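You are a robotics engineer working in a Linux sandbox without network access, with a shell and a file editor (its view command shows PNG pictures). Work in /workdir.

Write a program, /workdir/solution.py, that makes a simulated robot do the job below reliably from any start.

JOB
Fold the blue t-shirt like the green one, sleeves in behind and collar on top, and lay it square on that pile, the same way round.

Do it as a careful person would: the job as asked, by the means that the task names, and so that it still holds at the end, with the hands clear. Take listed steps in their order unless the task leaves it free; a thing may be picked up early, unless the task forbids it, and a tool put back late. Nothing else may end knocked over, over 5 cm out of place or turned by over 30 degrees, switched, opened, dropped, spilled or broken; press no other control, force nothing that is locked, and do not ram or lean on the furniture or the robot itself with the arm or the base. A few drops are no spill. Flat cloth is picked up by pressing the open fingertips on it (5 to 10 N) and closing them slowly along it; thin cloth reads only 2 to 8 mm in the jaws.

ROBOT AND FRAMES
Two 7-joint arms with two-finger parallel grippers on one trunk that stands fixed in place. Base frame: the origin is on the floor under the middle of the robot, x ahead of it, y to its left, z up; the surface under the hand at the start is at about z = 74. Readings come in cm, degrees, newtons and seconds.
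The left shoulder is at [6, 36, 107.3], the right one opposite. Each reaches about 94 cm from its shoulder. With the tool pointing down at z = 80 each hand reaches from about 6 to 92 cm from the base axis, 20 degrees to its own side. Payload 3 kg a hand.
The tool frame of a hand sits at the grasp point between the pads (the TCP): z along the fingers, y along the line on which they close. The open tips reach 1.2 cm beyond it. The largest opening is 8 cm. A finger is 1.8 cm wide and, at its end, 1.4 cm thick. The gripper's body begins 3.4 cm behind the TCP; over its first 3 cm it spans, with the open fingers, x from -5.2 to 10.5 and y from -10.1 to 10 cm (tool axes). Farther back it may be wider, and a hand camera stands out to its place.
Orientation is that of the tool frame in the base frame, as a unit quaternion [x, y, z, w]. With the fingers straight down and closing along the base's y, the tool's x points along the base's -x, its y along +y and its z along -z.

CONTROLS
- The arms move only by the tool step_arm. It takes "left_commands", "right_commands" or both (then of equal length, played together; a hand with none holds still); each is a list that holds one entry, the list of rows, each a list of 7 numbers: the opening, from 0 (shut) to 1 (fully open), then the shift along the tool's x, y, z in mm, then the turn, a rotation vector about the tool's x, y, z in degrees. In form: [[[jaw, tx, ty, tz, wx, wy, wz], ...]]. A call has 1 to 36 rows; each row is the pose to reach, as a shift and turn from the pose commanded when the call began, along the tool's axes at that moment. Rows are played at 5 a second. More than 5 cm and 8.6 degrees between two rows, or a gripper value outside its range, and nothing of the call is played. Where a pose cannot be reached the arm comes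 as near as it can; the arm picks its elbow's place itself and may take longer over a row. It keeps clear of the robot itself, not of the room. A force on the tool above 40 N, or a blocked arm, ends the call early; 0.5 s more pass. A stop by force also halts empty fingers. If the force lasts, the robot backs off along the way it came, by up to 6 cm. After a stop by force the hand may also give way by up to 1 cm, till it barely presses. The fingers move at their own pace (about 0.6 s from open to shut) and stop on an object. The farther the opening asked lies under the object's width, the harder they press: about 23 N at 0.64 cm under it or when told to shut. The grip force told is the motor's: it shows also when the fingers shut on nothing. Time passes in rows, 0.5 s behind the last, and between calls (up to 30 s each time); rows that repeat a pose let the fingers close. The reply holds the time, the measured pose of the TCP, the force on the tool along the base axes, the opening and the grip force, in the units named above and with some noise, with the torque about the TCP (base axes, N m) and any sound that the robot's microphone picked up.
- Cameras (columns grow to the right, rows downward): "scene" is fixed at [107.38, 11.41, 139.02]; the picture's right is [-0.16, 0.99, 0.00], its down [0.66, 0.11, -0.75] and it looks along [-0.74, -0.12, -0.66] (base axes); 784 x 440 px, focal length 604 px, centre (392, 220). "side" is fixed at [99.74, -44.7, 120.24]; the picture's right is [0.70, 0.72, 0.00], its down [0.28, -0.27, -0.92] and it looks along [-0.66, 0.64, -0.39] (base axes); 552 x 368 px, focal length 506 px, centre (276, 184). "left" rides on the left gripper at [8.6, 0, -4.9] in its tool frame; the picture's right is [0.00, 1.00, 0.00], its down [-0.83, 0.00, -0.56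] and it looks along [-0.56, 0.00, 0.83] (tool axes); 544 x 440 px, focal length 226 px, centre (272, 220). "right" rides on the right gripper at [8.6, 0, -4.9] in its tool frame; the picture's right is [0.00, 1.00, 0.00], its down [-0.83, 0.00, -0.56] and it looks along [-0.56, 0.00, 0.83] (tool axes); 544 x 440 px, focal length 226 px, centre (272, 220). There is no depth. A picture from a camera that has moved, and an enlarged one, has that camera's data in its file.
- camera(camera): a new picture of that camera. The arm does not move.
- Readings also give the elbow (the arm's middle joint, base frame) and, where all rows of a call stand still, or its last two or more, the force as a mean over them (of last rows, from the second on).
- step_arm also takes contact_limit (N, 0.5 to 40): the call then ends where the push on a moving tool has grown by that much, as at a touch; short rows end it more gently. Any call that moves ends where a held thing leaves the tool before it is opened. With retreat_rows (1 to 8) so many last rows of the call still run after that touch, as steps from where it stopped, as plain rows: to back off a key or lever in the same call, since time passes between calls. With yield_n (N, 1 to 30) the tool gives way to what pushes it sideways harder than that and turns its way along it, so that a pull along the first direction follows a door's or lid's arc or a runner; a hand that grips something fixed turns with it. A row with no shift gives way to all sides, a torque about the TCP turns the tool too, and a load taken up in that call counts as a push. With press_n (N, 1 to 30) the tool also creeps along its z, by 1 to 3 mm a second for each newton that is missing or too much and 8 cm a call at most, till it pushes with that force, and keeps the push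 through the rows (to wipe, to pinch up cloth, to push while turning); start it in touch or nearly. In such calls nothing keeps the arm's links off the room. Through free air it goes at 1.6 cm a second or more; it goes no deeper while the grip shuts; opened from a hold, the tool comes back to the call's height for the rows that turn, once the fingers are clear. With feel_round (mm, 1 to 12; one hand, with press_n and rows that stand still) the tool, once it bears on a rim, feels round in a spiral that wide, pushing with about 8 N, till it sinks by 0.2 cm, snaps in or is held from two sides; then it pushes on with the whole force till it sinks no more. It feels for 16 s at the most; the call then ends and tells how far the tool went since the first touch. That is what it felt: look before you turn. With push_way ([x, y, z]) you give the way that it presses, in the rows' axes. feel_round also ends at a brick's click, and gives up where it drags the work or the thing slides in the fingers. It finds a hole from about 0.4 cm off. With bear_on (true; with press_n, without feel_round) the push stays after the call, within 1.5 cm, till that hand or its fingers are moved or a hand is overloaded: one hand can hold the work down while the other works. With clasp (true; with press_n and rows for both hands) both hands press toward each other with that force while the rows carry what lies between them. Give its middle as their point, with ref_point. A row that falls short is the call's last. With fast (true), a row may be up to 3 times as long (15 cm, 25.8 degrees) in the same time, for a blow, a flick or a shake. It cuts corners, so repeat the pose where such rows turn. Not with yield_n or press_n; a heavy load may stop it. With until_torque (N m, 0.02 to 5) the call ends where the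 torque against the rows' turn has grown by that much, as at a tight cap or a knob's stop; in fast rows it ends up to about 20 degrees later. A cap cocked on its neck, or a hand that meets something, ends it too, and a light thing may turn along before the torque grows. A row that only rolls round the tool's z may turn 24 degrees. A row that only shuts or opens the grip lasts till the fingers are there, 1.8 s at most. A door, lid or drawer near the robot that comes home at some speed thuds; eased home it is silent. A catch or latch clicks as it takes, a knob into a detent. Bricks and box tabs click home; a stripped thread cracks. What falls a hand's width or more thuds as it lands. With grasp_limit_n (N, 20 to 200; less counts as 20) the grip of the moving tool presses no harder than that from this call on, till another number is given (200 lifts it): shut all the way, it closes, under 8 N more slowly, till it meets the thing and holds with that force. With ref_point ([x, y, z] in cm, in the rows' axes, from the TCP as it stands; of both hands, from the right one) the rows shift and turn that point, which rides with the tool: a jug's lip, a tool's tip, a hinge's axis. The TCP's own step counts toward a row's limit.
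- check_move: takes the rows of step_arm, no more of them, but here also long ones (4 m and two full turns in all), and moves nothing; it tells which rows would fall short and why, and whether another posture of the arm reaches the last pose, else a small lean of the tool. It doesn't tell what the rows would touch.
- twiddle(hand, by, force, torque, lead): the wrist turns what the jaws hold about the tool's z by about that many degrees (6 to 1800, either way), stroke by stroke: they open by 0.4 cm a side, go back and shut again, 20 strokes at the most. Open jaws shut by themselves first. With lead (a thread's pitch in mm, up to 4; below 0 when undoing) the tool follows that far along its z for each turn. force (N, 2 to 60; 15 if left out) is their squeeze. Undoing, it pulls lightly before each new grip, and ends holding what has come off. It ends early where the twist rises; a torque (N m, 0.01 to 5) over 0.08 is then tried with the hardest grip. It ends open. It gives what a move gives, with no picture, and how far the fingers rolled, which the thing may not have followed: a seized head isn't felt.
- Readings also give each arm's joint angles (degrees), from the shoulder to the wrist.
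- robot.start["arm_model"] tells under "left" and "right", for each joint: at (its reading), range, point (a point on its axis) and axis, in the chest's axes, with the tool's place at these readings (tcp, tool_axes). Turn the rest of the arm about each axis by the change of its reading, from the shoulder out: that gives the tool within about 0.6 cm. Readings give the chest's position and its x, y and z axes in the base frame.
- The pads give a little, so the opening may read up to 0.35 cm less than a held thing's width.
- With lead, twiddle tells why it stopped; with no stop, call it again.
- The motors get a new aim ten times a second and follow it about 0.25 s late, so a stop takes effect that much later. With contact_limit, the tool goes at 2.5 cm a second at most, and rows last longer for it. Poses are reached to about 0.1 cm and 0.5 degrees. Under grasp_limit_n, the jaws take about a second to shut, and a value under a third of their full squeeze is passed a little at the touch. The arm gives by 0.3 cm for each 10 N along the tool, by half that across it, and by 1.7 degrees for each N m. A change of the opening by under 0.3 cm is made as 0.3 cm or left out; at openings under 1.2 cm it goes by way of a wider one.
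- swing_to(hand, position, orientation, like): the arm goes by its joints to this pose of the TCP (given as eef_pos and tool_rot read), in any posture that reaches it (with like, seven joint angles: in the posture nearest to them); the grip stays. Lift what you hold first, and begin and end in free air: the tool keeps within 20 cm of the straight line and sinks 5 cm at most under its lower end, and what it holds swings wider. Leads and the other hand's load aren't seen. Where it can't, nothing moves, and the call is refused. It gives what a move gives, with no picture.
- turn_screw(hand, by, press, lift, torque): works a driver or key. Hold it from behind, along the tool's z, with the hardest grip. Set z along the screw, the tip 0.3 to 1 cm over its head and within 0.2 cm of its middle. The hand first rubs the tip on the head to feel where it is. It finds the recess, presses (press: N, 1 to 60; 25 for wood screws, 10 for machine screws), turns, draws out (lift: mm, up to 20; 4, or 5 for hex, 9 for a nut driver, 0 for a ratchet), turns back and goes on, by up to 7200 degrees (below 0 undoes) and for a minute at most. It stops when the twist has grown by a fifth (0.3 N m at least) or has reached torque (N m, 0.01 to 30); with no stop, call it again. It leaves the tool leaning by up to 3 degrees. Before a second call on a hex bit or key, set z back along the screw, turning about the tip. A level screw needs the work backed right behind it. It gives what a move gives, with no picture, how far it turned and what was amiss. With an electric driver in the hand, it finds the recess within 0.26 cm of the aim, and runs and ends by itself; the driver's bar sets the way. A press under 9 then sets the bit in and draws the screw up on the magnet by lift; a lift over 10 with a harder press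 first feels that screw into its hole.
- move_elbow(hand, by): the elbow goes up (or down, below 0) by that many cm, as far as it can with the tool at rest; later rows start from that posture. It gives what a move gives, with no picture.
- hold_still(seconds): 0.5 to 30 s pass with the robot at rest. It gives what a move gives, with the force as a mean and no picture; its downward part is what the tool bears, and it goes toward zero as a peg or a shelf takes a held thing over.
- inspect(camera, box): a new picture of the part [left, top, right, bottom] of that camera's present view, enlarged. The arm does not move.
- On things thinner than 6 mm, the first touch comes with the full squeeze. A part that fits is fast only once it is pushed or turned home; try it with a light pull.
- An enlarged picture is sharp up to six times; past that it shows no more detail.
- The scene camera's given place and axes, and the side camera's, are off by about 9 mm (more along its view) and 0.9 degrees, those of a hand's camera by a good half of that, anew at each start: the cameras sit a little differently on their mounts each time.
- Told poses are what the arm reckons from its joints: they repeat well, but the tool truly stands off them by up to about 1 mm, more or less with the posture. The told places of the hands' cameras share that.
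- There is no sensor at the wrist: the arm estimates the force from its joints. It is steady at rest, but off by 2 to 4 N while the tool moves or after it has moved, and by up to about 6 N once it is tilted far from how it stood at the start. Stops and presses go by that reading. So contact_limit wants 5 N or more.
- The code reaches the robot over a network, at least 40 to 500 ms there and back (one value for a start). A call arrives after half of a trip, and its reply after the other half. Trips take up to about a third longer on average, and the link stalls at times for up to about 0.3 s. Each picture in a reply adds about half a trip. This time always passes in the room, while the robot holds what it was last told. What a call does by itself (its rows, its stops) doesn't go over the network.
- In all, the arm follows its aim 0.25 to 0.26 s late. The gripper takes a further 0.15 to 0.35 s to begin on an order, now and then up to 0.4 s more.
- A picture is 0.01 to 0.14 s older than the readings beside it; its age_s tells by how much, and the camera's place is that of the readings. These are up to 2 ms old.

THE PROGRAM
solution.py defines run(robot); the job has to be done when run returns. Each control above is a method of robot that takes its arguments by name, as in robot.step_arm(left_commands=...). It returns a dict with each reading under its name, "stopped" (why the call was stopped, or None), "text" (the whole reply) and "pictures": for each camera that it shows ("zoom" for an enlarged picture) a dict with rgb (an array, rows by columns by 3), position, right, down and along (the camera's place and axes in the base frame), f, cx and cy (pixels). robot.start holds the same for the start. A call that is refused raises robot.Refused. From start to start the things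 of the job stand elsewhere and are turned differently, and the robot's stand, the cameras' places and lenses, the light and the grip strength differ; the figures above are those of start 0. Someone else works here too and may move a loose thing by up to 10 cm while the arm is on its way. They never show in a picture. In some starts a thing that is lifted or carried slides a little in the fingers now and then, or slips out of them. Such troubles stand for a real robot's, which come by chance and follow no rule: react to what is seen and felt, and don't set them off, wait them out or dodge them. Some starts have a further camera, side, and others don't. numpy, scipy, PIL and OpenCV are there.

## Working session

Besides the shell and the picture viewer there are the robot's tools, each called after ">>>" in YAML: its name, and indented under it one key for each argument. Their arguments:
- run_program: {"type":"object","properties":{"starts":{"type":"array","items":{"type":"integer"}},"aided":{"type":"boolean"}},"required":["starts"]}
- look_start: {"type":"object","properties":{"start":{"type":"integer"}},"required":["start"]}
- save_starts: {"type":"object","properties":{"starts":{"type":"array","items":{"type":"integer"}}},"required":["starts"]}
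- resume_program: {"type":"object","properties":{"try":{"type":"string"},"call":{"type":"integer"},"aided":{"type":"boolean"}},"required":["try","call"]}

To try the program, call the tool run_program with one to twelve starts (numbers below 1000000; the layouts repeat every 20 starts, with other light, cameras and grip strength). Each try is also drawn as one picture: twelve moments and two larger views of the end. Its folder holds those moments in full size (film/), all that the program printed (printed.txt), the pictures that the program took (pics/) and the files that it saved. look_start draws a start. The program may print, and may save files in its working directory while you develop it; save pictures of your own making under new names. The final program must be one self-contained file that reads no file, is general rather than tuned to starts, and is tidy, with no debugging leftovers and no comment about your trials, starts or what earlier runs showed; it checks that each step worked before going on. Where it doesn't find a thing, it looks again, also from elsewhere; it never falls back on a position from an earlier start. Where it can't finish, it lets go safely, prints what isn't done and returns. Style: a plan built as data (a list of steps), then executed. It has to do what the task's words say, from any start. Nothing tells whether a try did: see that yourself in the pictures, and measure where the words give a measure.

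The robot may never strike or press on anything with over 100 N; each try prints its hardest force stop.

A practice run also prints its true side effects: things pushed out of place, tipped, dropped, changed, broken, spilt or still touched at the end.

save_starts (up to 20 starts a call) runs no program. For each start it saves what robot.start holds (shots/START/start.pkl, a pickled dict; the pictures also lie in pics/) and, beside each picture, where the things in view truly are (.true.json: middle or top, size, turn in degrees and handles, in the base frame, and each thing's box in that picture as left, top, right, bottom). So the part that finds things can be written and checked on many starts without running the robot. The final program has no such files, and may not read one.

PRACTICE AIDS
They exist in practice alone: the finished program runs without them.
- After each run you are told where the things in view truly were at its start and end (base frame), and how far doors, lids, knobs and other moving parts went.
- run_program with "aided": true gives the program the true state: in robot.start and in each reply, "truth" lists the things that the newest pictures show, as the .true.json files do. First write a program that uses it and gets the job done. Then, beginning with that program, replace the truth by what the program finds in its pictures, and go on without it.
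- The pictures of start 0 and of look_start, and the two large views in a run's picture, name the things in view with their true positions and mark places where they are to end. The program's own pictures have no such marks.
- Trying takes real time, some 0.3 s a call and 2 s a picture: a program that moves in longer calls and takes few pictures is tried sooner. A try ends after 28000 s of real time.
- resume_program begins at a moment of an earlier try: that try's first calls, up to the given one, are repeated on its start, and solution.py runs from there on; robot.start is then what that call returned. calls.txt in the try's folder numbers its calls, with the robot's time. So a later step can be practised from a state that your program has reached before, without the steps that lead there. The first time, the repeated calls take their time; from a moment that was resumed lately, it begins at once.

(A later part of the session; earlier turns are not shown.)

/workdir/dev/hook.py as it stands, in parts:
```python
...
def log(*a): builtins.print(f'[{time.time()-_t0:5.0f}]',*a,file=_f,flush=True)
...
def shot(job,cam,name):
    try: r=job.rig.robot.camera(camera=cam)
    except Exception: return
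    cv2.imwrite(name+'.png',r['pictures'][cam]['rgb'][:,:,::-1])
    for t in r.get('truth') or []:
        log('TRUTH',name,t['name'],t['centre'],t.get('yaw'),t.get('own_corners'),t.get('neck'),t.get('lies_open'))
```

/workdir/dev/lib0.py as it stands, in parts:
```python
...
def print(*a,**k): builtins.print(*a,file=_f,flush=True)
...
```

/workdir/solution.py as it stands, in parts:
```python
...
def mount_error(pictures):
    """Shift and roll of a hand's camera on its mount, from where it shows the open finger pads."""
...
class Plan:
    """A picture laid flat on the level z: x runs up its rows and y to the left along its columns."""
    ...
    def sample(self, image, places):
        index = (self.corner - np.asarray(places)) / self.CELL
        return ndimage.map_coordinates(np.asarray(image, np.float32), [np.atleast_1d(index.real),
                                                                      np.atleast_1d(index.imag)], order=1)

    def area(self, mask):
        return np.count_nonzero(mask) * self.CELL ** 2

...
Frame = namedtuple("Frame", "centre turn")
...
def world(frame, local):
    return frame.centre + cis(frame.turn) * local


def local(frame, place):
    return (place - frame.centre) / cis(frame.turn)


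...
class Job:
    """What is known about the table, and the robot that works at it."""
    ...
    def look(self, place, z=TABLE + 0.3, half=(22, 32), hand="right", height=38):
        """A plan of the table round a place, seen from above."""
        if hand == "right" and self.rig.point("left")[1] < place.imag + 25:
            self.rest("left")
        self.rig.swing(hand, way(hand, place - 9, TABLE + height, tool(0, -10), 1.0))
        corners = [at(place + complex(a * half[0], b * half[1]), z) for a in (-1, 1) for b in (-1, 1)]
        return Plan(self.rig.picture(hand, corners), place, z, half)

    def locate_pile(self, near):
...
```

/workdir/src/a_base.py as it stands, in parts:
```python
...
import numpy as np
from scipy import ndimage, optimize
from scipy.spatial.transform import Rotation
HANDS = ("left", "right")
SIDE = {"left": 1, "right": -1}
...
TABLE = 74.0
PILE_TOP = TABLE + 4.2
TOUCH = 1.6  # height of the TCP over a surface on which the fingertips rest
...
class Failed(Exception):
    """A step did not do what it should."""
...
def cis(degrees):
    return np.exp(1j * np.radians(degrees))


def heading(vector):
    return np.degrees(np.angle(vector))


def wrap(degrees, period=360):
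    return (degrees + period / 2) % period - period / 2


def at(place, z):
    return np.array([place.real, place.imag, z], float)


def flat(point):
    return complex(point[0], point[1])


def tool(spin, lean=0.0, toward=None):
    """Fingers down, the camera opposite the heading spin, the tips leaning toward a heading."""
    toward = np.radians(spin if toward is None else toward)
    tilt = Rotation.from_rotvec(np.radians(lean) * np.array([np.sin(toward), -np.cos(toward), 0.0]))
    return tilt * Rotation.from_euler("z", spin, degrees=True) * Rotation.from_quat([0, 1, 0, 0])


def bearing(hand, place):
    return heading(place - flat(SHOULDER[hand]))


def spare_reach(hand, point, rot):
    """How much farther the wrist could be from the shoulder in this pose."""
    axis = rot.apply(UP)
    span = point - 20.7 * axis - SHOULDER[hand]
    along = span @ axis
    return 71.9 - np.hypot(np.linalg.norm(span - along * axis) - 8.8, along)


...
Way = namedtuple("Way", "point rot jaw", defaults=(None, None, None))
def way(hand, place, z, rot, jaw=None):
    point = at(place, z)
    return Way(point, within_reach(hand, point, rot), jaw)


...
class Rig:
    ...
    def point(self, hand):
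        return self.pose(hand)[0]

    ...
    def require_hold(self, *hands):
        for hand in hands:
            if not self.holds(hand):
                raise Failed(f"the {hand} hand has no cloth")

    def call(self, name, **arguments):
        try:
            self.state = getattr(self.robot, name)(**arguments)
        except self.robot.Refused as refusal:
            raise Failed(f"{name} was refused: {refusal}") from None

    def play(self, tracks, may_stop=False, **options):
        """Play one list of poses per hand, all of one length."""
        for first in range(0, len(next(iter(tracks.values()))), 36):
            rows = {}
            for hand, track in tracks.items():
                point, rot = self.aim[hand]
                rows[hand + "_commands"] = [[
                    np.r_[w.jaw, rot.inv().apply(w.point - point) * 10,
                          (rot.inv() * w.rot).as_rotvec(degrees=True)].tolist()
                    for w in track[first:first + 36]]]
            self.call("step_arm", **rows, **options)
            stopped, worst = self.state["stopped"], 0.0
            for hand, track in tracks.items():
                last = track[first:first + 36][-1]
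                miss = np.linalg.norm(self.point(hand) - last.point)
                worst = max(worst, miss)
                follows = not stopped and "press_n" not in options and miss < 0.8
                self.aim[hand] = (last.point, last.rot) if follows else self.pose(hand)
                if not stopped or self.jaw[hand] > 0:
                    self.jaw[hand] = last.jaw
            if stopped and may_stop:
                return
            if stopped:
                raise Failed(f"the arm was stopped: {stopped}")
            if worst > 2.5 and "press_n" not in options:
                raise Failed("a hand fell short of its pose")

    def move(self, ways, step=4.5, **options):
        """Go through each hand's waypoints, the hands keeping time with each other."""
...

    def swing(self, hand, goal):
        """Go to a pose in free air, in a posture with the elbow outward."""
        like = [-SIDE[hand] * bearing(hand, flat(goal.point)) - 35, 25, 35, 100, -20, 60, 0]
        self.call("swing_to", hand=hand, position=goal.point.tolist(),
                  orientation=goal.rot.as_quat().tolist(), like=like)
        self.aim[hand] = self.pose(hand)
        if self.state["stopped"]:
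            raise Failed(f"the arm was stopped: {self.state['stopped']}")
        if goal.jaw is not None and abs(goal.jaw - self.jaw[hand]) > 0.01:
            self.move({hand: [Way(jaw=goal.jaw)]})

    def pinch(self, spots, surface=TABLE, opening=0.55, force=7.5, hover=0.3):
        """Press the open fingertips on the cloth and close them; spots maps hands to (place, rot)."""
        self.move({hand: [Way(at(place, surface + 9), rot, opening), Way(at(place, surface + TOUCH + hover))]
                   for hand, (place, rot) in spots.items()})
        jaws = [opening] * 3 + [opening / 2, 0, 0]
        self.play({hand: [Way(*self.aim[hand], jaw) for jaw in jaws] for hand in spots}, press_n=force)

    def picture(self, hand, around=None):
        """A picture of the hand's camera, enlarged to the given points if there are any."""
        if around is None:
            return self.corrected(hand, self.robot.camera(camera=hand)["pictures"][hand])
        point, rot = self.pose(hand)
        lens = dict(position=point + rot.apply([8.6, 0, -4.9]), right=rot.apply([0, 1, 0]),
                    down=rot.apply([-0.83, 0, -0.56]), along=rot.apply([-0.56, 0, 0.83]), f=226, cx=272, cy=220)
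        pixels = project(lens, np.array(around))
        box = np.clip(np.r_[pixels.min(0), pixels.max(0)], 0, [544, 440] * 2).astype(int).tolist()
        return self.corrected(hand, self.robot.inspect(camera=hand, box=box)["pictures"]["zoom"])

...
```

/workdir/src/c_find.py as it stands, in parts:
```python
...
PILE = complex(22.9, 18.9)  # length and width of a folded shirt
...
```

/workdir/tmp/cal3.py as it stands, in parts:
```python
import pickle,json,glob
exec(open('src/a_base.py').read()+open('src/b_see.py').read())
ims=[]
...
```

View /workdir/tmp/v.jpg

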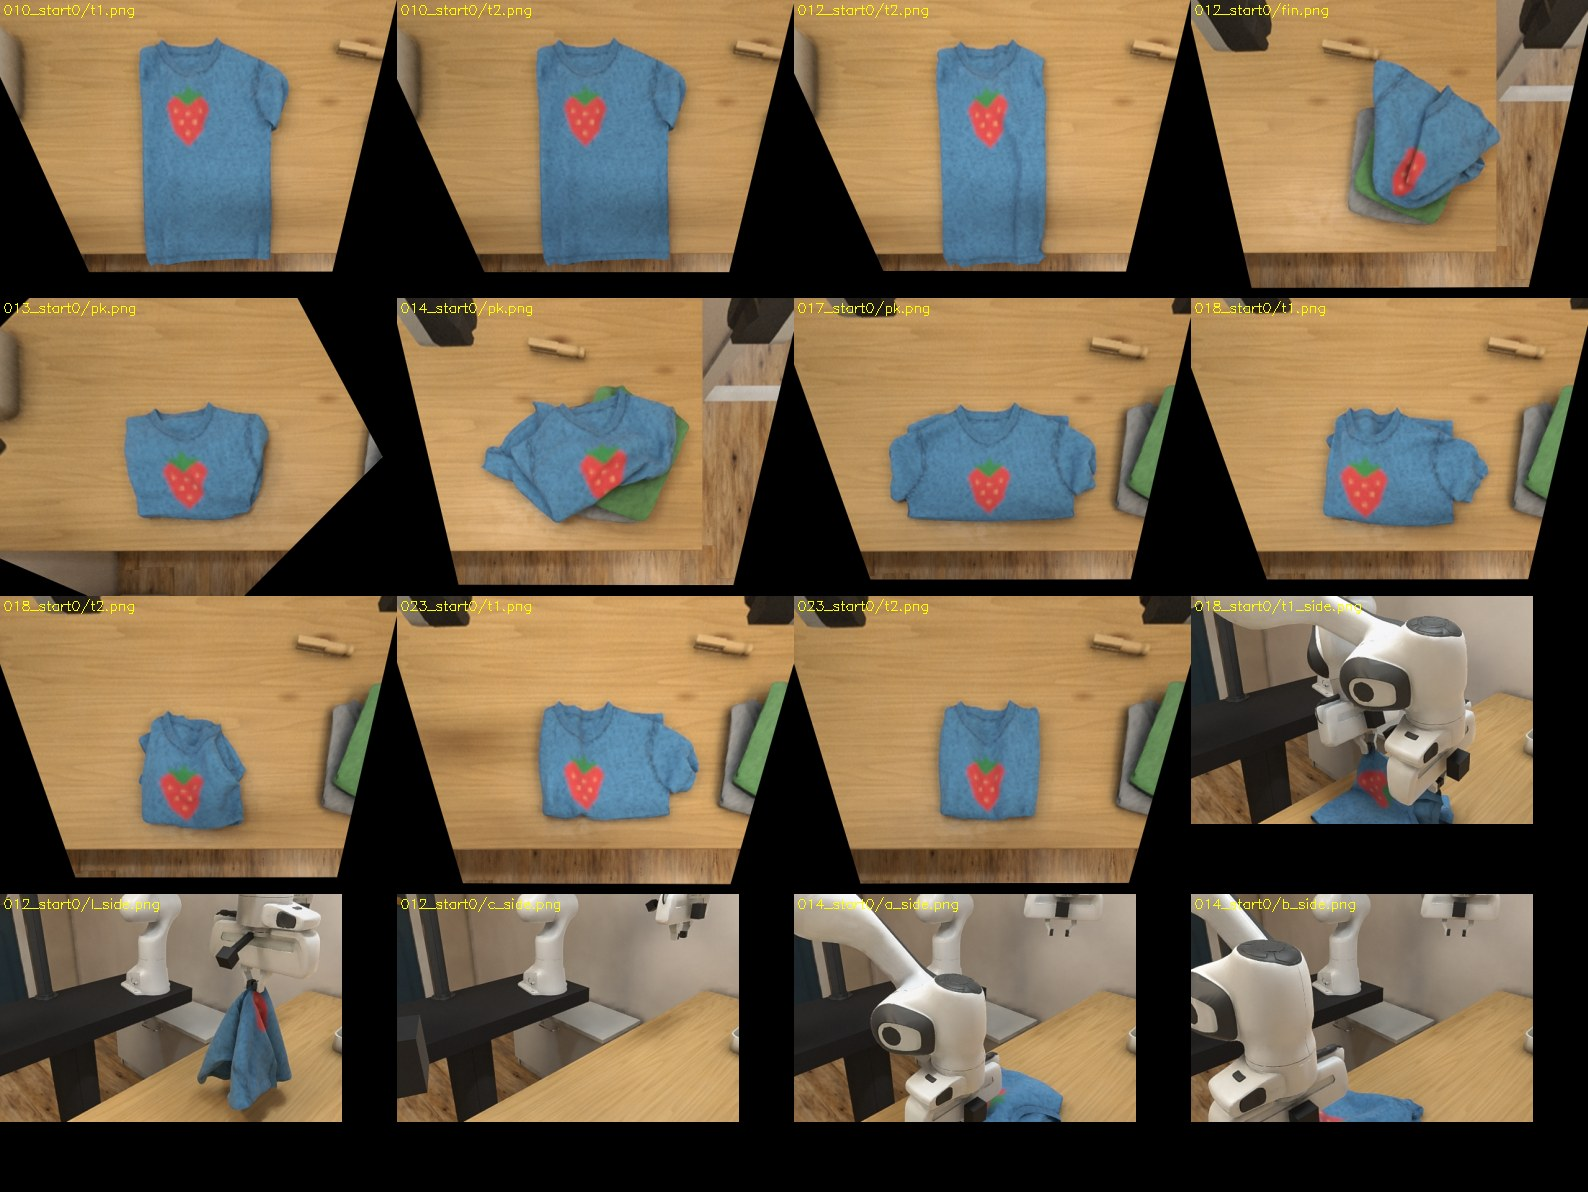

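```bash
cd /workdir && python3 - <<'E'
import re
s=open('src/a_base.py').read()
old=s[s.index("        jaws = [opening] * 3"):s.index("    def picture(")]
new='''        for jaws in ([opening] * 3 + [opening / 2, 0, 0], [0, 0], [0, 0]):
            self.play({hand: [Way(*self.aim[hand], jaw) for jaw in jaws] for hand in spots},
                      may_stop=True, press_n=force)
            if not self.state["stopped"]:
                return
        raise Failed(f"the pinch was stopped: {self.state['stopped']}")

'''
s=s.replace(old,new)
s=s.replace("from scipy import ndimage, optimize","from scipy import ndimage, optimize, stats")
open('src/a_base.py','w').write(s)
s=open('src/c_find.py').read()
s+='''

def outline(plan, centre, toward, spread):
    """The straight piece of the shirt's outline that lies from centre toward a heading.

    Returns a frame on it that points outward, and how far the outline strays from it.
    """
    frame, across, steps = Frame(centre, toward), np.linspace(-spread, spread, 25), np.arange(0, 40, 0.1)
    inside = np.array([plan.sample(plan.shirt, world(frame, steps + 1j * offset)) > 0.5 for offset in across])
    reach = steps[np.argmin(inside, axis=1)]
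    slope = stats.theilslopes(reach, across)[0]
    distance = np.median(reach - slope * across)
    stray = np.percentile(abs(reach - slope * across - distance), 90)
    return Frame(world(frame, distance), wrap(toward - np.degrees(np.arctan(slope)))), stray
'''
open('src/c_find.py','w').write(s)
E
cat > src/f_fold.py <<'E'


# ---------------------------------------------------------------- folding

HALF = 22.0  # from the hem to the cross fold
TUCK = 7.8  # from the shirt's middle to the line at which a side is turned under


def find_body(plan):
    """The frame at the middle of the hem of a shirt that is spread with its hem near, or None."""
    hem, hem_stray = outline(plan, plan.places[plan.shirt].mean(), 180, 11)
    waist = world(hem, -10)
    (left, left_stray), (right, right_stray) = (outline(plan, waist, hem.turn - 90 * side, 7) for side in (1, -1))
    turns = np.array([wrap(hem.turn - 180), wrap(left.turn - 90), wrap(right.turn + 90)])
    width = abs(left.centre - right.centre)
    if not 29.5 < width < 34.5 or max(hem_stray, left_stray, right_stray) > 1.0 or np.ptp(turns) > 12:
        return None
    return Frame((left.centre + right.centre) / 2 + hem.centre - waist, turns.mean())


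def find_half(plan):
    """The frame at the middle of the cross fold of a shirt that is folded in half, or None."""
    if plan.area(plan.print) < 25:
        return None
    fold, stray = outline(plan, plan.places[plan.print].mean(), 180, 12)
    frame = Frame(fold.centre, wrap(fold.turn - 180))
    length = np.percentile(local(frame, plan.places[plan.shirt]).real, 99.9)
    if stray > 1.0 or abs(frame.turn) > 20 or abs(length - PILE.real) > 2.2:
        return None
    return frame


def arc(start, length, bend, share=1.0):
    """Where a pile comes to that is pushed to its left along an arc."""
    turns = start.turn + 90 + bend * share * np.linspace(0.05, 0.95, 10)
    return Frame(start.centre + length * share * cis(turns).mean(), start.turn + bend * share)


def tuck_ways(frame, across, z, lean=30, jaw=None):
    """Poses of both hands on a line along a folded shirt: the left hand near, the right one far."""
    return {"left": way("left", world(frame, complex(-9.5, across)), z, tool(frame.turn, lean), jaw),
            "right": way("right", world(frame, complex(7.0, across)), z, tool(frame.turn + 180), jaw)}


def together(stages):
    return {hand: [stage[hand] for stage in stages] for hand in HANDS}


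def working_place(pile):
    """The shortest push, as length and bend, after which both hands reach across the pile."""
    for length in np.arange(0, 40.0):
        bend = np.clip(-3 - pile.turn, -2.2 * length, 2.2 * length)
        frame = arc(pile, length, bend)
        corner = at(world(frame, complex(-9.5, -TUCK)), PILE_TOP + 3)
        if spare_reach("left", corner, tool(frame.turn, 30)) > 0:
            break
    return length, bend


def fold_in_half(job):
    """Lift the spread shirt by its middle and lay it down collar up, the lower half beneath."""
    rig, body = job.rig, job.body
    park = Frame(complex(job.edge + 3, max(arc(job.pile, *working_place(job.pile)).centre.imag + 31, -5)), 0)

    def line(frame, along, z, jaw=None):
        return {hand: way(hand, world(frame, complex(along, 13.4 * SIDE[hand])), z,
                          tool(frame.turn - 90 * SIDE[hand], 10), jaw) for hand in HANDS}

    for hand, pose in line(Frame(body.centre, body.turn), HALF - 8, TABLE + 26).items():
        rig.swing(hand, pose)
    rig.pinch({hand: (flat(pose.point), pose.rot) for hand, pose in line(body, HALF, TABLE + TOUCH).items()})
    rig.move(together([line(body, HALF, TABLE + 30)] + [line(park, 20, TABLE + 28)] * 3), step=3)
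    rig.require_hold(*HANDS)
    rig.move(together([line(park, 20, TABLE + 22), line(park, 2, TABLE + 3.5), line(park, 0, TABLE + 2.5),
                       line(park, 0, TABLE + 2.5, 0.4), line(park, 0, TABLE + 14)]), step=2.5)
    job.park = park


def push_pile(job, length, bend):
    """Slide the pile along an arc with the open fingertips of the right hand against its side."""
    rig, start, side = job.rig, job.pile, np.sign(length)
    lean = 20 if side > 0 else 28
    touch = PILE.imag / 2 + 0.9 * np.cos(np.radians(lean)) + 1.2 * np.sin(np.radians(lean))

    def pose(share, gap, z):
        frame = arc(start, length, bend, share)
        return Way(at(world(frame, -1j * side * (touch + gap)), z),
                   tool(frame.turn + 90, lean, frame.turn + 90 * side), 1.0)

    low = TABLE + 1.7
    rig.swing("right", pose(0, 3.5, TABLE + 18))
    rig.move({"right": [pose(0, 3.5, TABLE + 6), pose(0, 3.5, low)]})
    rig.move({"right": [pose(share, 0, low) for share in np.linspace(0, 1, 5)]}, step=1.5)
    rig.move({"right": [pose(1, 3, low + 0.5), pose(1, 4, TABLE + 18)]})
    job.pile = arc(start, length, bend)


def fetch_pile(job):
    """Bring the pile to where both hands reach over it."""
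    job.locate_pile(job.pile.centre)
    job.home = job.home or job.pile
    length, bend = working_place(job.pile)
    if length > 1:
        push_pile(job, length, bend)
        job.locate_pile(job.pile.centre)


def grip_side(job):
    rig = job.rig
    plan = job.look(world(job.park, 11), TABLE + 0.7, (18, 30))
    fold = find_half(plan)
    if fold is None:
        raise Failed("the shirt is not folded in half neatly")
    shirt = job.shirt = Frame(world(fold, PILE.real / 2 + 0.4), fold.turn)
    rig.swing("right", Way(at(complex(70, -25), TABLE + 26), tool(170)))
    rig.swing("left", way("left", world(shirt, -18 + 5j), TABLE + 26, tool(shirt.turn, 25)))
    rig.move({"right": [tuck_ways(shirt, -TUCK, TABLE + 14)["right"]]})
    spots = {hand: (flat(pose.point), pose.rot) for hand, pose in tuck_ways(shirt, -TUCK, TABLE + TOUCH, 25).items()}
    rig.pinch(spots, opening=0.6, force=8)
    rig.move(together([tuck_ways(shirt, -TUCK + 1.5, TABLE + 6, 25)]), step=3)
    rig.require_hold(*HANDS)


def lay_on_pile(job):
    """Lay the shirt on the pile to and fro, so that both sides end beneath it."""
    rig, pile, shirt = job.rig, job.pile, job.shirt
    rig.move(together([tuck_ways(shirt, 4, TABLE + 25), tuck_ways(shirt, 4, PILE_TOP + 36)]
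                      + [tuck_ways(pile, -7, PILE_TOP + 36)] * 4), step=3)
    rig.require_hold(*HANDS)
    shot(job, "side", "hang_side"); shot(job, "scene", "hang_scene")
    rig.move(together([tuck_ways(pile, across, PILE_TOP + height) for across, height in ((-7, 31), (10, 17))]), step=2)
    shot(job, "side", "rev_side"); shot(job, "scene", "rev_scene")
    path = ((1, 12), (-5.5, 5.5), (-7.5, 3.8))
    rig.move(together([tuck_ways(pile, across, PILE_TOP + height) for across, height in path]), step=2)
    rig.move(together([tuck_ways(pile, -7.5, PILE_TOP + 3.8, jaw=0.4), tuck_ways(pile, -7.5, PILE_TOP + 14)]), step=2)
    rig.move({"left": [way("left", world(pile, -22 + 20j), TABLE + 26, tool(pile.turn, 25))]})


def return_pile(job):
    """Slide the pile back to where it stood."""
    def miss(push):
        end = arc(job.pile, *push)
        return abs(end.centre - job.home.centre) ** 2 + (wrap(end.turn - job.home.turn) / 6) ** 2

    length, bend = optimize.minimize(miss, [0, 0], method="Powell").x
    if abs(length) > 1.5:
        push_pile(job, length, np.clip(bend, -3 * abs(length), 3 * abs(length)))
E
cat > dev/r2.py <<'E'
def run(robot):
    job=Job(robot); rig=job.rig
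    try:
        job.edge=51.0; job.pile=Frame(67-37j,-6)
        rig.move({'right':[Way(jaw=1.0)]})
        e=mount_error([robot.camera(camera='right')['pictures']['right']]); log('MOUNT',e)
        if e is not None: rig.mount['right']=e
        plan=job.look(67+4j); job.body=find_body(plan); log('BODY',job.body)
        log('WORK',working_place(job.pile),arc(job.pile,*working_place(job.pile)))
        fold_in_half(job); log('PARK',job.park)
        fetch_pile(job); log('PILE',job.home,job.pile); shot(job,'right','pile')
        grip_side(job); log('SHIRT',job.shirt)
        lay_on_pile(job)
        job.look(job.pile.centre,PILE_TOP+2,(20,22)); shot(job,'right','laid'); shot(job,'side','laid_side'); shot(job,'scene','laid_scene')
        return_pile(job)
        job.look(job.pile.centre,PILE_TOP+2,(20,22)); shot(job,'right','final')
    except Exception: log(traceback.format_exc())
E
cat src/[a-f]_*.py dev/hook.py dev/r2.py > solution.py
python3 - <<'E'
import pickle,sys
sys.path.insert(0,'/workdir'); import os; os.chdir('/workdir/tmp')
from solution import *
p=pickle.load(open('/workdir/runs/022_start0/cuffs_z.pkl','rb'))
print(find_body(Plan(p,67+4j,74.3)))
p=pickle.load(open('/workdir/runs/025_start0/half_z.pkl','rb'))
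print(find_half(Plan(p,67+4j,74.3)))
p=pickle.load(open('/workdir/runs/017_start0/pk_z.pkl','rb'))
print(find_half(Plan(p,67+4j,74.3)))
for i,(x,y,t) in enumerate([(67,-37,-6),(70,-35,24),(70,-35,3),(73,-36,8),(69,-30,-10),(66,-17,-2),(70,-34,7),(70,-36,8),(71,-31,-11),(69,-48,-16),(73,-31,4),(22,-78,-29),(69,-35,-24),(70,-36,-12),(71,-35,-1),(73,-34,0),(70,-44,10),(66,-23,-3),(69,-36,15),(69,-45,21)]):
    f=Frame(complex(x,y),t); w=working_place(f); print(i,np.round(w),np.round(arc(f,*w),1))
E
```

```text
Frame(centre=np.complex128(50.123797659710874+4.728389580264997j), turn=np.float64(1.9334190624534056))
None
Frame(centre=np.complex128(57.21788908765654-2.3094812164579626j), turn=np.float64(0.0))
0 [13.  3.] [68.-24.j -3. +0.j]
1 [ 12. -26.] [67.8-23.3j -2.4 +0.j ]
2 [12. -6.] [70.-23.j -3. +0.j]
3 [ 15. -11.] [72.3-21.j -3.  +0.j]
4 [7. 7.] [69.8-23.j -3.  +0.j]
5 [ 0. -0.] [66.-17.j -2. +0.j]
6 [ 11. -10.] [69.6-23.j -3.  +0.j]
7 [ 13. -11.] [69.4-23.j -3.  +0.j]
8 [9. 8.] [72.1-22.1j -3.  +0.j ]
9 [28. 13.] [73.6-20.4j -3.  +0.j ]
10 [10. -7.] [72.9-21.j -3.  +0.j]
11 [39. 26.] [32.7-40.8j -3.  +0.j ]
12 [14. 21.] [72.3-21.5j -3.  +0.j ]
13 [14.  9.] [71.8-22.1j -3.  +0.j ]
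14 [13. -2.] [71.5-22.j -3.  +0.j]
15 [13. -3.] [73.3-21.j -3.  +0.j]
16 [ 20. -13.] [68.8-24.1j -3.  +0.j ]
17 [0. 0.] [66.-23.j -3. +0.j]
18 [ 12. -18.] [67.8-24.1j -3.  +0.j ]
19 [ 20. -24.] [65.9-25.4j -3.  +0.j ]
```

>>> resume_program:
  try: "022_start0"
  call: 37
  aided: true

```text
start 0: the program ran to its end; ended at 135 s after 14 calls; force stops 0; side effects: none; picture: runs/028_start0/film.png
truly, at the start (base frame, cm): blue t-shirt middle [68.2, 2.8, 76.6], its own corners (two of the hem, then the upper outer ends) [[70.1, 2.5, 74.1], [65.6, 7.4, 74.1], [62.8, 10.6, 74.5], [76.1, -3.2, 74.1]], the middle of its top edge [66.0, 14.0, 74.1], 24% lying open; folded green t-shirt middle [67.4, -37.0, 77.1], turned -96.0 degrees; folded grey t-shirt middle [68.4, -37.3, 75.0], turned -99.0 degrees
truly, at the end (base frame, cm): blue t-shirt middle [62.6, 7.1, 74.8], its own corners (two of the hem, then the upper outer ends) [[70.4, 21.8, 74.1], [71.2, -8.4, 74.1], [65.0, -12.8, 74.1], [61.1, 24.1, 74.1]], the middle of its top edge [73.6, 7.3, 74.7], 50% lying open; folded green t-shirt middle [67.4, -37.0, 77.1], turned -96.0 degrees; folded grey t-shirt middle [68.4, -37.3, 75.0], turned -99.0 degrees; tub middle [85.0, 45.5, 76.5], turned -90.0 degrees
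```

```bash
cd /workdir && cat runs/028_start0/log.txt | cut -c1-330
```

```text
[    2] 99s step_ run<<module><_run_code r:[57.0,-0.9,111.6]F[1,2,0]w8.01q[-6,23,47,88,-10,84,42] 
[    3] MOUNT (array([ 0.2, -0.3,  0.9]), np.float64(0.006172839506172839))
[    7] 102s swing swing<look<run r:[58.0,4.0,112.0]F[-2,-1,-1]w8.01q[35,24,1,76,5,88,35] 
[    8] PIC p001 look<run<<module>
[    8] PLAN 1 ((67+4j), 74.3, (22, 32)) {}
[    8] BODY Frame(centre=np.complex128(50.292785346862374+4.887382413790576j), turn=np.float64(1.7979422112244852))
[    8] WORK (np.float64(13.0), np.float64(3.0)) Frame(centre=np.complex128(68.01985290091235-24.041540240225935j), turn=np.float64(-3.0))
[   13] 106s swing swing<fold_in_half<run l:[63.8,18.7,100.0]F[1,-1,-1]w4.85q[-52,36,75,113,-31,56,-53] 
[   17] 109s swing swing<fold_in_half<run r:[64.7,-8.1,100.0]F[-1,0,1]w8.01q[-36,46,73,102,-40,62,-43] 
[   27] 112s step_ pinch<fold_in_half<run l:[71.9,19.1,75.8]F[2,-1,0]w4.23q[-27,64,47,93,-48,44,-52] r:[72.7,-7.7,75.9]F[0,2,0]w4.40q[-16,72,52,80,-53,51,-48] 
[  107] 120s step_ pinch<fold_in_half<run l:[72.0,18.9,75.6]F[0,-1,7]w0.36q[-27,64,46,92,-48,44,-52] r:[72.8,-7.6,75.6]F[-3,0,8]w0.41q[-16,73,51,79,-53,51,-48] 
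[  144] 124s step_ fold_in_half<run<<module> l:[74.0,20.4,101.5]F[1,-1,-2]w0.34q[-35,47,63,86,-33,68,-60] r:[74.0,-6.5,101.5]F[-2,1,1]w0.39q[-18,55,64,74,-40,73,-49] 
[  188] 130s step_ fold_in_half<run<<module> l:[53.9,20.4,87.6]F[1,0,-1]w3.25q[-57,35,70,136,-41,36,-48] r:[53.9,-6.6,87.6]F[-3,2,0]w3.20q[-37,45,67,125,-50,42,-28] 
[  188] PARK Frame(centre=(54+6.958459759774065j), turn=0)
[  192] 132s swing swing<look<locate_pile r:[58.0,-37.0,112.0]F[-1,2,0]w3.20q[-17,-1,16,110,0,80,-1] 
[  194] 134s step_ swing<look<locate_pile r:[58.0,-37.0,112.0]F[-1,1,-1]w7.97q[-17,0,16,110,0,80,-1] 
[  195] PIC p002 look<locate_pile<fetch_pile
[  195] PLAN 2 ((67-37j), 78.0, (24, 26)) {}
[  196] REFUSED swing<push_pile<fetch_pile swing_to was refused: it found no way there; nothing moved
[  196] Traceback (most recent call last):
  File "solution.py", line 796, in run
    fetch_pile(job); log('PILE',job.home,job.pile); shot(job,'right','pile')
    ~~~~~~~~~~^^^^^
  File "solution.py", line 703, in fetch_pile
    push_pile(job, length, bend)
    ~~~~~~~~~^^^^^^^^^^^^^^^^^^^
  File "solution.py", line 690, in push_pile
    rig.swing("right", pose(0, 3.5, TABLE + 18))
    ~~~~~~~~~^^^^^^^^^^^^^^^^^^^^^^^^^^^^^^^^^^^
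  File "solution.py", line 172, in swing
    self.call("swing_to", hand=hand, position=goal.point.tolist(),
    ~~~~~~~~~^^^^^^^^^^^^^^^^^^^^^^^^^^^^^^^^^^^^^^^^^^^^^^^^^^^^^
              orientation=goal.rot.as_quat().tolist(), like=like)
              ^^^^^^^^^^^^^^^^^^^^^^^^^^^^^^^^^^^^^^^^^^^^^^^^^^^
  File "solution.py", line 762, in _call
    try: _ocall(self,name,**a)
         ~~~~~~^^^^^^^^^^^^^^^
  File "solution.py", line 121, in call
    raise Failed(f"{name} was refused: {refusal}") from None
<run_path>.Failed: swing_to was refused: it found no way there; nothing moved
```

```bash
cd /workdir && python3 - <<'E'
s=open('src/a_base.py').read()
old=s[s.index("    def swing("):s.index("    def pinch(")]
new='''    def swing(self, hand, goal):
        """Go to a pose in free air, in a posture with the elbow up and a little outward."""
        away = bearing(hand, flat(goal.point))
        inward = wrap(-SIDE[hand] * (heading(flat(goal.rot.apply([0, 1, 0]))) - 90 - away) - 40) + 40
        like = [-SIDE[hand] * away - 35, 25, 35, 100, -20, 60, np.clip(15 - inward, -150, 150)]
        try:
            self.call("swing_to", hand=hand, position=goal.point.tolist(),
                      orientation=goal.rot.as_quat().tolist(), like=like)
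        except Failed:
            self.move({hand: [goal]})
        self.aim[hand] = self.pose(hand)
        if self.state["stopped"]:
            raise Failed(f"the arm was stopped: {self.state['stopped']}")
        if goal.jaw is not None and abs(goal.jaw - self.jaw[hand]) > 0.01:
            self.move({hand: [Way(jaw=goal.jaw)]})

'''
s=s.replace(old,new)
open('src/a_base.py','w').write(s)
E
cat runs/028_start0/calls.txt | tail -16 | cut -c1-150
cat > dev/r3.py <<'E'
def run(robot):
    job=Job(robot); rig=job.rig
    try:
        job.edge=51.0; job.pile=Frame(67-37j,-6); job.park=Frame(54+7j,0)
        rig.mount['right']=(np.array([0.2,-0.3,0.9]),0.006)
        fetch_pile(job); log('PILE',job.home,job.pile); shot(job,'right','pile')
        grip_side(job); log('SHIRT',job.shirt)
        lay_on_pile(job)
        job.look(job.pile.centre,PILE_TOP+2,(20,22)); shot(job,'right','laid'); shot(job,'side','laid_side'); shot(job,'scene','laid_scene')
        return_pile(job)
        job.look(job.pile.centre,PILE_TOP+2,(20,22)); shot(job,'right','final')
    except Exception: log(traceback.format_exc())
E
cat src/[a-f]_*.py dev/hook.py dev/r3.py > solution.py
```

```text
35 96.3 s step_arm
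36 96.8 s camera
37 97.3 s inspect
38 98.6 s step_arm
39 99.0 s camera
40 101.7 s swing_to
41 102.1 s inspect
42 106.1 s swing_to
43 109.3 s swing_to
44 112.2 s step_arm
45 120.0 s step_arm
46 123.7 s step_arm
47 129.6 s step_arm
48 132.2 s swing_to
49 134.0 s step_arm
50 134.3 s inspect
```

>>> resume_program:
  try: "028_start0"
  call: 50
  aided: true

```text
start 0: the program ran to its end; ended at 186 s after 19 calls; force stops 0; side effects: wh pile was pushed out of place; wh tee is still touched; picture: runs/029_start0/film.png
truly, at the start (base frame, cm): blue t-shirt middle [68.2, 2.8, 76.6], its own corners (two of the hem, then the upper outer ends) [[70.1, 2.5, 74.1], [65.6, 7.4, 74.1], [62.8, 10.6, 74.5], [76.1, -3.2, 74.1]], the middle of its top edge [66.0, 14.0, 74.1], 24% lying open; folded green t-shirt middle [67.4, -37.0, 77.1], turned -96.0 degrees; folded grey t-shirt middle [68.4, -37.3, 75.0], turned -99.0 degrees
truly, at the end (base frame, cm): blue t-shirt middle [63.9, 11.9, 96.3], its own corners (two of the hem, then the upper outer ends) [[74.4, 7.7, 85.5], [73.3, 11.3, 100.1], [68.0, 8.3, 92.8], [66.3, 13.8, 76.1]], the middle of its top edge [74.4, 12.6, 101.4], 11% lying open
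```

```bash
cd /workdir && cat runs/029_start0/log.txt | cut -c1-330; tail -22 runs/029_start0/calls.txt
```

```text
[  353] 136s swing swing<look<locate_pile r:[58.0,-37.0,112.0]F[-1,2,-1]w7.97q[-17,0,16,110,0,80,-1] 
[  355] PIC p001 look<locate_pile<fetch_pile
[  355] PLAN 1 ((67-37j), 78.0, (24, 26)) {}
[  359] 140s swing swing<push_pile<fetch_pile r:[66.5,-51.1,92.0]F[-1,3,0]w7.97q[-61,35,48,107,-7,52,-98] 
[  362] 142s step_ push_pile<fetch_pile<run r:[66.4,-51.1,75.7]F[0,0,2]w7.97q[-52,52,36,104,-15,38,-98] 
[  369] 146s step_ push_pile<fetch_pile<run r:[68.2,-34.8,75.7]F[0,1,3]w7.97q[-38,51,37,108,-16,31,-86] 
[  371] 147s step_ push_pile<fetch_pile<run r:[68.0,-38.7,91.9]F[-1,2,1]w7.97q[-52,34,50,110,-8,47,-89] 
[  375] 151s swing swing<look<locate_pile r:[59.9,-24.0,112.0]F[0,0,2]w7.97q[-7,6,20,103,0,82,13] 
[  377] PIC p002 look<locate_pile<fetch_pile
[  377] PLAN 2 (np.complex128(68.9148467122093-24.004076609750108j), 78.0, (24, 26)) {}
[  377] PILE Frame(centre=np.complex128(67.89499381129694-36.96253636952417j), turn=np.float64(-6.0)) Frame(centre=np.complex128(68.75208075476249-24.70407660975011j), turn=np.float64(0.0))
[  379] TRUTH pile blue t-shirt [62.6, 7.1, 74.8] None [[70.4, 21.8, 74.1], [71.2, -8.4, 74.1], [65.0, -12.8, 74.1], [61.1, 24.1, 74.1]] [73.6, 7.3, 74.7] 0.5
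[  379] TRUTH pile folded green t-shirt [68.2, -24.8, 77.1] -90.0 None None None
[  379] TRUTH pile folded grey t-shirt [69.2, -24.5, 75.0] -92.0 None None None
[  379] TRUTH pile tub [85.0, 45.5, 76.5] -90.0 None None None
[  383] 155s swing swing<rest<look l:[44.0,42.0,106.0]F[0,1,-2]w3.25q[-9,-28,0,148,0,60,0] 
[  387] 158s swing swing<look<grip_side r:[56.0,7.0,112.0]F[-1,3,0]w7.97q[32,25,9,76,3,87,40] 
[  388] PIC p003 look<grip_side<run
[  388] PLAN 3 (np.complex128(65+7j), 74.7, (18, 30)) {}
[  395] 165s swing swing<grip_side<run r:[70.0,-25.0,100.0]F[0,2,1]w7.97q[-23,26,37,100,-18,60,-149] 
[  399] 168s swing swing<grip_side<run l:[46.7,12.6,100.0]F[1,0,-1]w3.25q[41,-14,-11,152,-38,24,61] 
[  401] 170s step_ grip_side<run<<module> r:[71.6,-0.6,88.1]F[0,-3,1]w7.97q[6,53,33,74,-30,61,-137] 
[  415] 173s step_ pinch<grip_side<run l:[54.9,-0.3,76.0]F[0,-2,0]w4.85q[49,40,-16,118,-56,6,92] r:[71.6,-0.6,75.9]F[-2,0,0]w4.78q[9,65,28,70,-33,53,-136] 
[  536] 180s step_ pinch<grip_side<run l:[55.2,-0.3,75.9]F[0,-1,9]w0.68q[49,40,-16,117,-56,5,92] r:[71.8,-0.4,75.7]F[-3,2,8]w0.66q[9,65,28,70,-33,52,-136] 
[  562] 182s step_ grip_side<run<<module> l:[54.9,1.3,79.5]F[1,-2,-1]w0.65q[46,34,-14,122,-54,8,88] r:[71.4,0.8,79.3]F[-4,1,1]w0.61q[10,62,29,69,-32,57,-136] 
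[  562] SHIRT Frame(centre=np.complex128(64.62711272618276+7.365740827727444j), turn=np.float64(-0.8814039965821507))
[  614] 185s step_ lay_on_pile<run<<module> l:[55.3,11.4,106.7]F[0,-1,-1]w0.65q[38,-9,-11,138,-32,27,51] r:[71.7,11.4,108.4]F[-3,1,0]w0.61q[17,48,35,57,-28,67,-133]  left hand out of reach, approached as far as the arm can: row 12 (row 12: the arm would meet the other arm; short by 2.0 cm and 0.0 degrees)
[  614] Traceback (most recent call last):
  File "solution.py", line 798, in run
    lay_on_pile(job)
    ~~~~~~~~~~~^^^^^
  File "solution.py", line 731, in lay_on_pile
    rig.move(together([tuck_ways(shirt, 4, TABLE + 25), tuck_ways(shirt, 4, PILE_TOP + 36)]
    ~~~~~~~~^^^^^^^^^^^^^^^^^^^^^^^^^^^^^^^^^^^^^^^^^^^^^^^^^^^^^^^^^^^^^^^^^^^^^^^^^^^^^^^
                      + [tuck_ways(pile, -7, PILE_TOP + 36)] * 4), step=3)
                      ^^^^^^^^^^^^^^^^^^^^^^^^^^^^^^^^^^^^^^^^^^^^^^^^^^^^
  File "solution.py", line 167, in move
    self.play(tracks, **options)
    ~~~~~~~~~^^^^^^^^^^^^^^^^^^^
  File "solution.py", line 148, in play
    raise Failed("a hand fell short of its pose")
<run_path>.Failed: a hand fell short of its pose

48 132.2 s swing_to
49 134.0 s step_arm
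50 134.3 s inspect
51 135.7 s swing_to
52 136.1 s inspect
53 139.7 s swing_to
54 141.5 s step_arm
55 145.5 s step_arm
56 147.4 s step_arm
57 150.8 s swing_to
58 151.2 s inspect
59 151.9 s camera
60 155.2 s swing_to
61 158.1 s swing_to
62 158.5 s inspect
63 165.0 s swing_to
64 167.5 s swing_to
65 169.8 s step_arm
66 172.8 s step_arm
67 180.5 s step_arm
68 182.1 s step_arm
69 185.4 s step_arm
```

View /workdir/runs/029_start0/film.png

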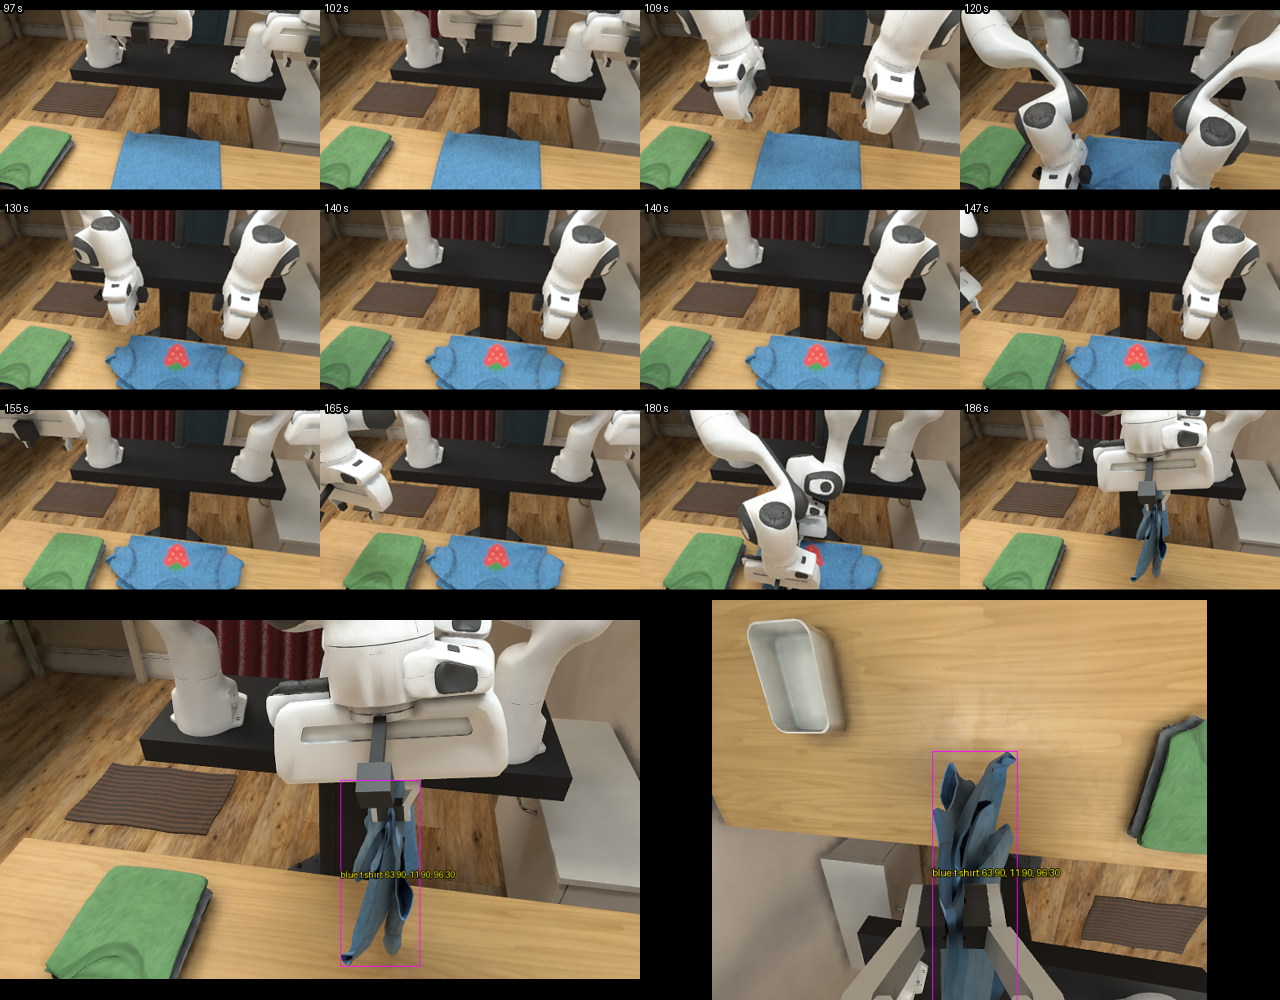

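```bash
cd /workdir && python3 - <<'E'
s=open('src/a_base.py').read()
old=s[s.index("    def play("):s.index("            self.call(\"step_arm\"")]
new='''    def rows(self, tracks):
        rows = {}
        for hand, track in tracks.items():
            point, rot = self.aim[hand]
            rows[hand + "_commands"] = [[
                np.r_[w.jaw or 0, rot.inv().apply(w.point - point) * 10,
                      (rot.inv() * w.rot).as_rotvec(degrees=True)].tolist() for w in track]]
        return rows

    def can_follow(self, ways):
        """Whether the hands could go through these waypoints."""
        try:
            return "short" not in self.robot.check_move(**self.rows(ways))["text"]
        except self.robot.Refused:
            return False

    def play(self, tracks, may_stop=False, **options):
        """Play one list of poses per hand, all of one length."""
        for first in range(0, len(next(iter(tracks.values()))), 36):
            rows = self.rows({hand: track[first:first + 36] for hand, track in tracks.items()})
'''
s=s.replace(old,new)
open('src/a_base.py','w').write(s)
s=open('src/f_fold.py').read()
old=s[s.index("def lay_on_pile("):s.index("def return_pile(")]
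new='''def lay_on_pile(job):
    """Lay the shirt on the pile to and fro, so that both sides end beneath it."""
    rig, pile, shirt = job.rig, job.pile, job.shirt

    def over(across, height, lean, jaw=None):
        return tuck_ways(pile, across, PILE_TOP + height, lean, jaw)

    for high, low in ((35, 30), (45, 30), (45, 40), (55, 40), (65, 45)):
        carry = [tuck_ways(shirt, -TUCK + 3, TABLE + 22, low), tuck_ways(shirt, -TUCK, PILE_TOP + 35, high),
                 over(-7, 35, high)]
        lay = [over(-7, 31, high), over(10, 17, low), over(1, 12, low), over(-5.5, 5.5, low), over(-7.5, 3.8, low)]
        log(high,low,rig.robot.check_move(**rig.rows(together(carry+lay)))['text'][:600])
        if rig.can_follow(together(carry + lay)):
            break
    rig.move(together(carry + carry[-1:] * 3), step=3)
    rig.require_hold(*HANDS)
    shot(job, "side", "hang_side"); shot(job, "scene", "hang_scene")
    rig.move(together(lay[:2]), step=2)
    shot(job, "side", "rev_side"); shot(job, "scene", "rev_scene")
    rig.move(together(lay[2:] + [over(-7.5, 3.8, low, 0.4), over(-7.5, 14, low)]), step=2)
    rig.move({"left": [way("left", world(pile, -22 + 20j), TABLE + 26, tool(pile.turn, 25))]})


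'''
s=s.replace(old,new)
open('src/f_fold.py','w').write(s)
E
cat > dev/r4.py <<'E'
def run(robot):
    job=Job(robot); rig=job.rig
    try:
        job.edge=51.0; job.home=Frame(67.9-37j,-6); job.pile=Frame(68.75-24.7j,0); job.shirt=Frame(64.63+7.37j,-0.9)
        rig.mount['right']=(np.array([0.2,-0.3,0.9]),0.006)
        lay_on_pile(job)
        job.look(job.pile.centre,PILE_TOP+2,(20,22)); shot(job,'right','laid'); shot(job,'side','laid_side'); shot(job,'scene','laid_scene')
        return_pile(job)
        job.look(job.pile.centre,PILE_TOP+2,(20,22)); shot(job,'right','final')
    except Exception: log(traceback.format_exc())
E
cat src/[a-f]_*.py dev/hook.py dev/r4.py > solution.py
```

```text
(no output)
```

>>> resume_program:
  try: "029_start0"
  call: 68
  aided: true

```text
start 0: the program ran to its end; ended at 230 s after 24 calls; force stops 0; side effects: none; picture: runs/030_start0/film.png
truly, at the start (base frame, cm): blue t-shirt middle [68.2, 2.8, 76.6], its own corners (two of the hem, then the upper outer ends) [[70.1, 2.5, 74.1], [65.6, 7.4, 74.1], [62.8, 10.6, 74.5], [76.1, -3.2, 74.1]], the middle of its top edge [66.0, 14.0, 74.1], 24% lying open; folded green t-shirt middle [67.4, -37.0, 77.1], turned -96.0 degrees; folded grey t-shirt middle [68.4, -37.3, 75.0], turned -99.0 degrees
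truly, at the end (base frame, cm): blue t-shirt middle [66.0, -38.0, 79.6], its own corners (two of the hem, then the upper outer ends) [[75.8, -39.4, 78.3], [75.7, -39.8, 79.3], [70.8, -33.5, 79.4], [65.0, -42.2, 78.2]], the middle of its top edge [76.8, -39.5, 79.6], 25% lying open; folded green t-shirt middle [67.7, -37.1, 77.1], turned -98.0 degrees; folded grey t-shirt middle [68.6, -37.6, 75.0], turned -100.0 degrees
```

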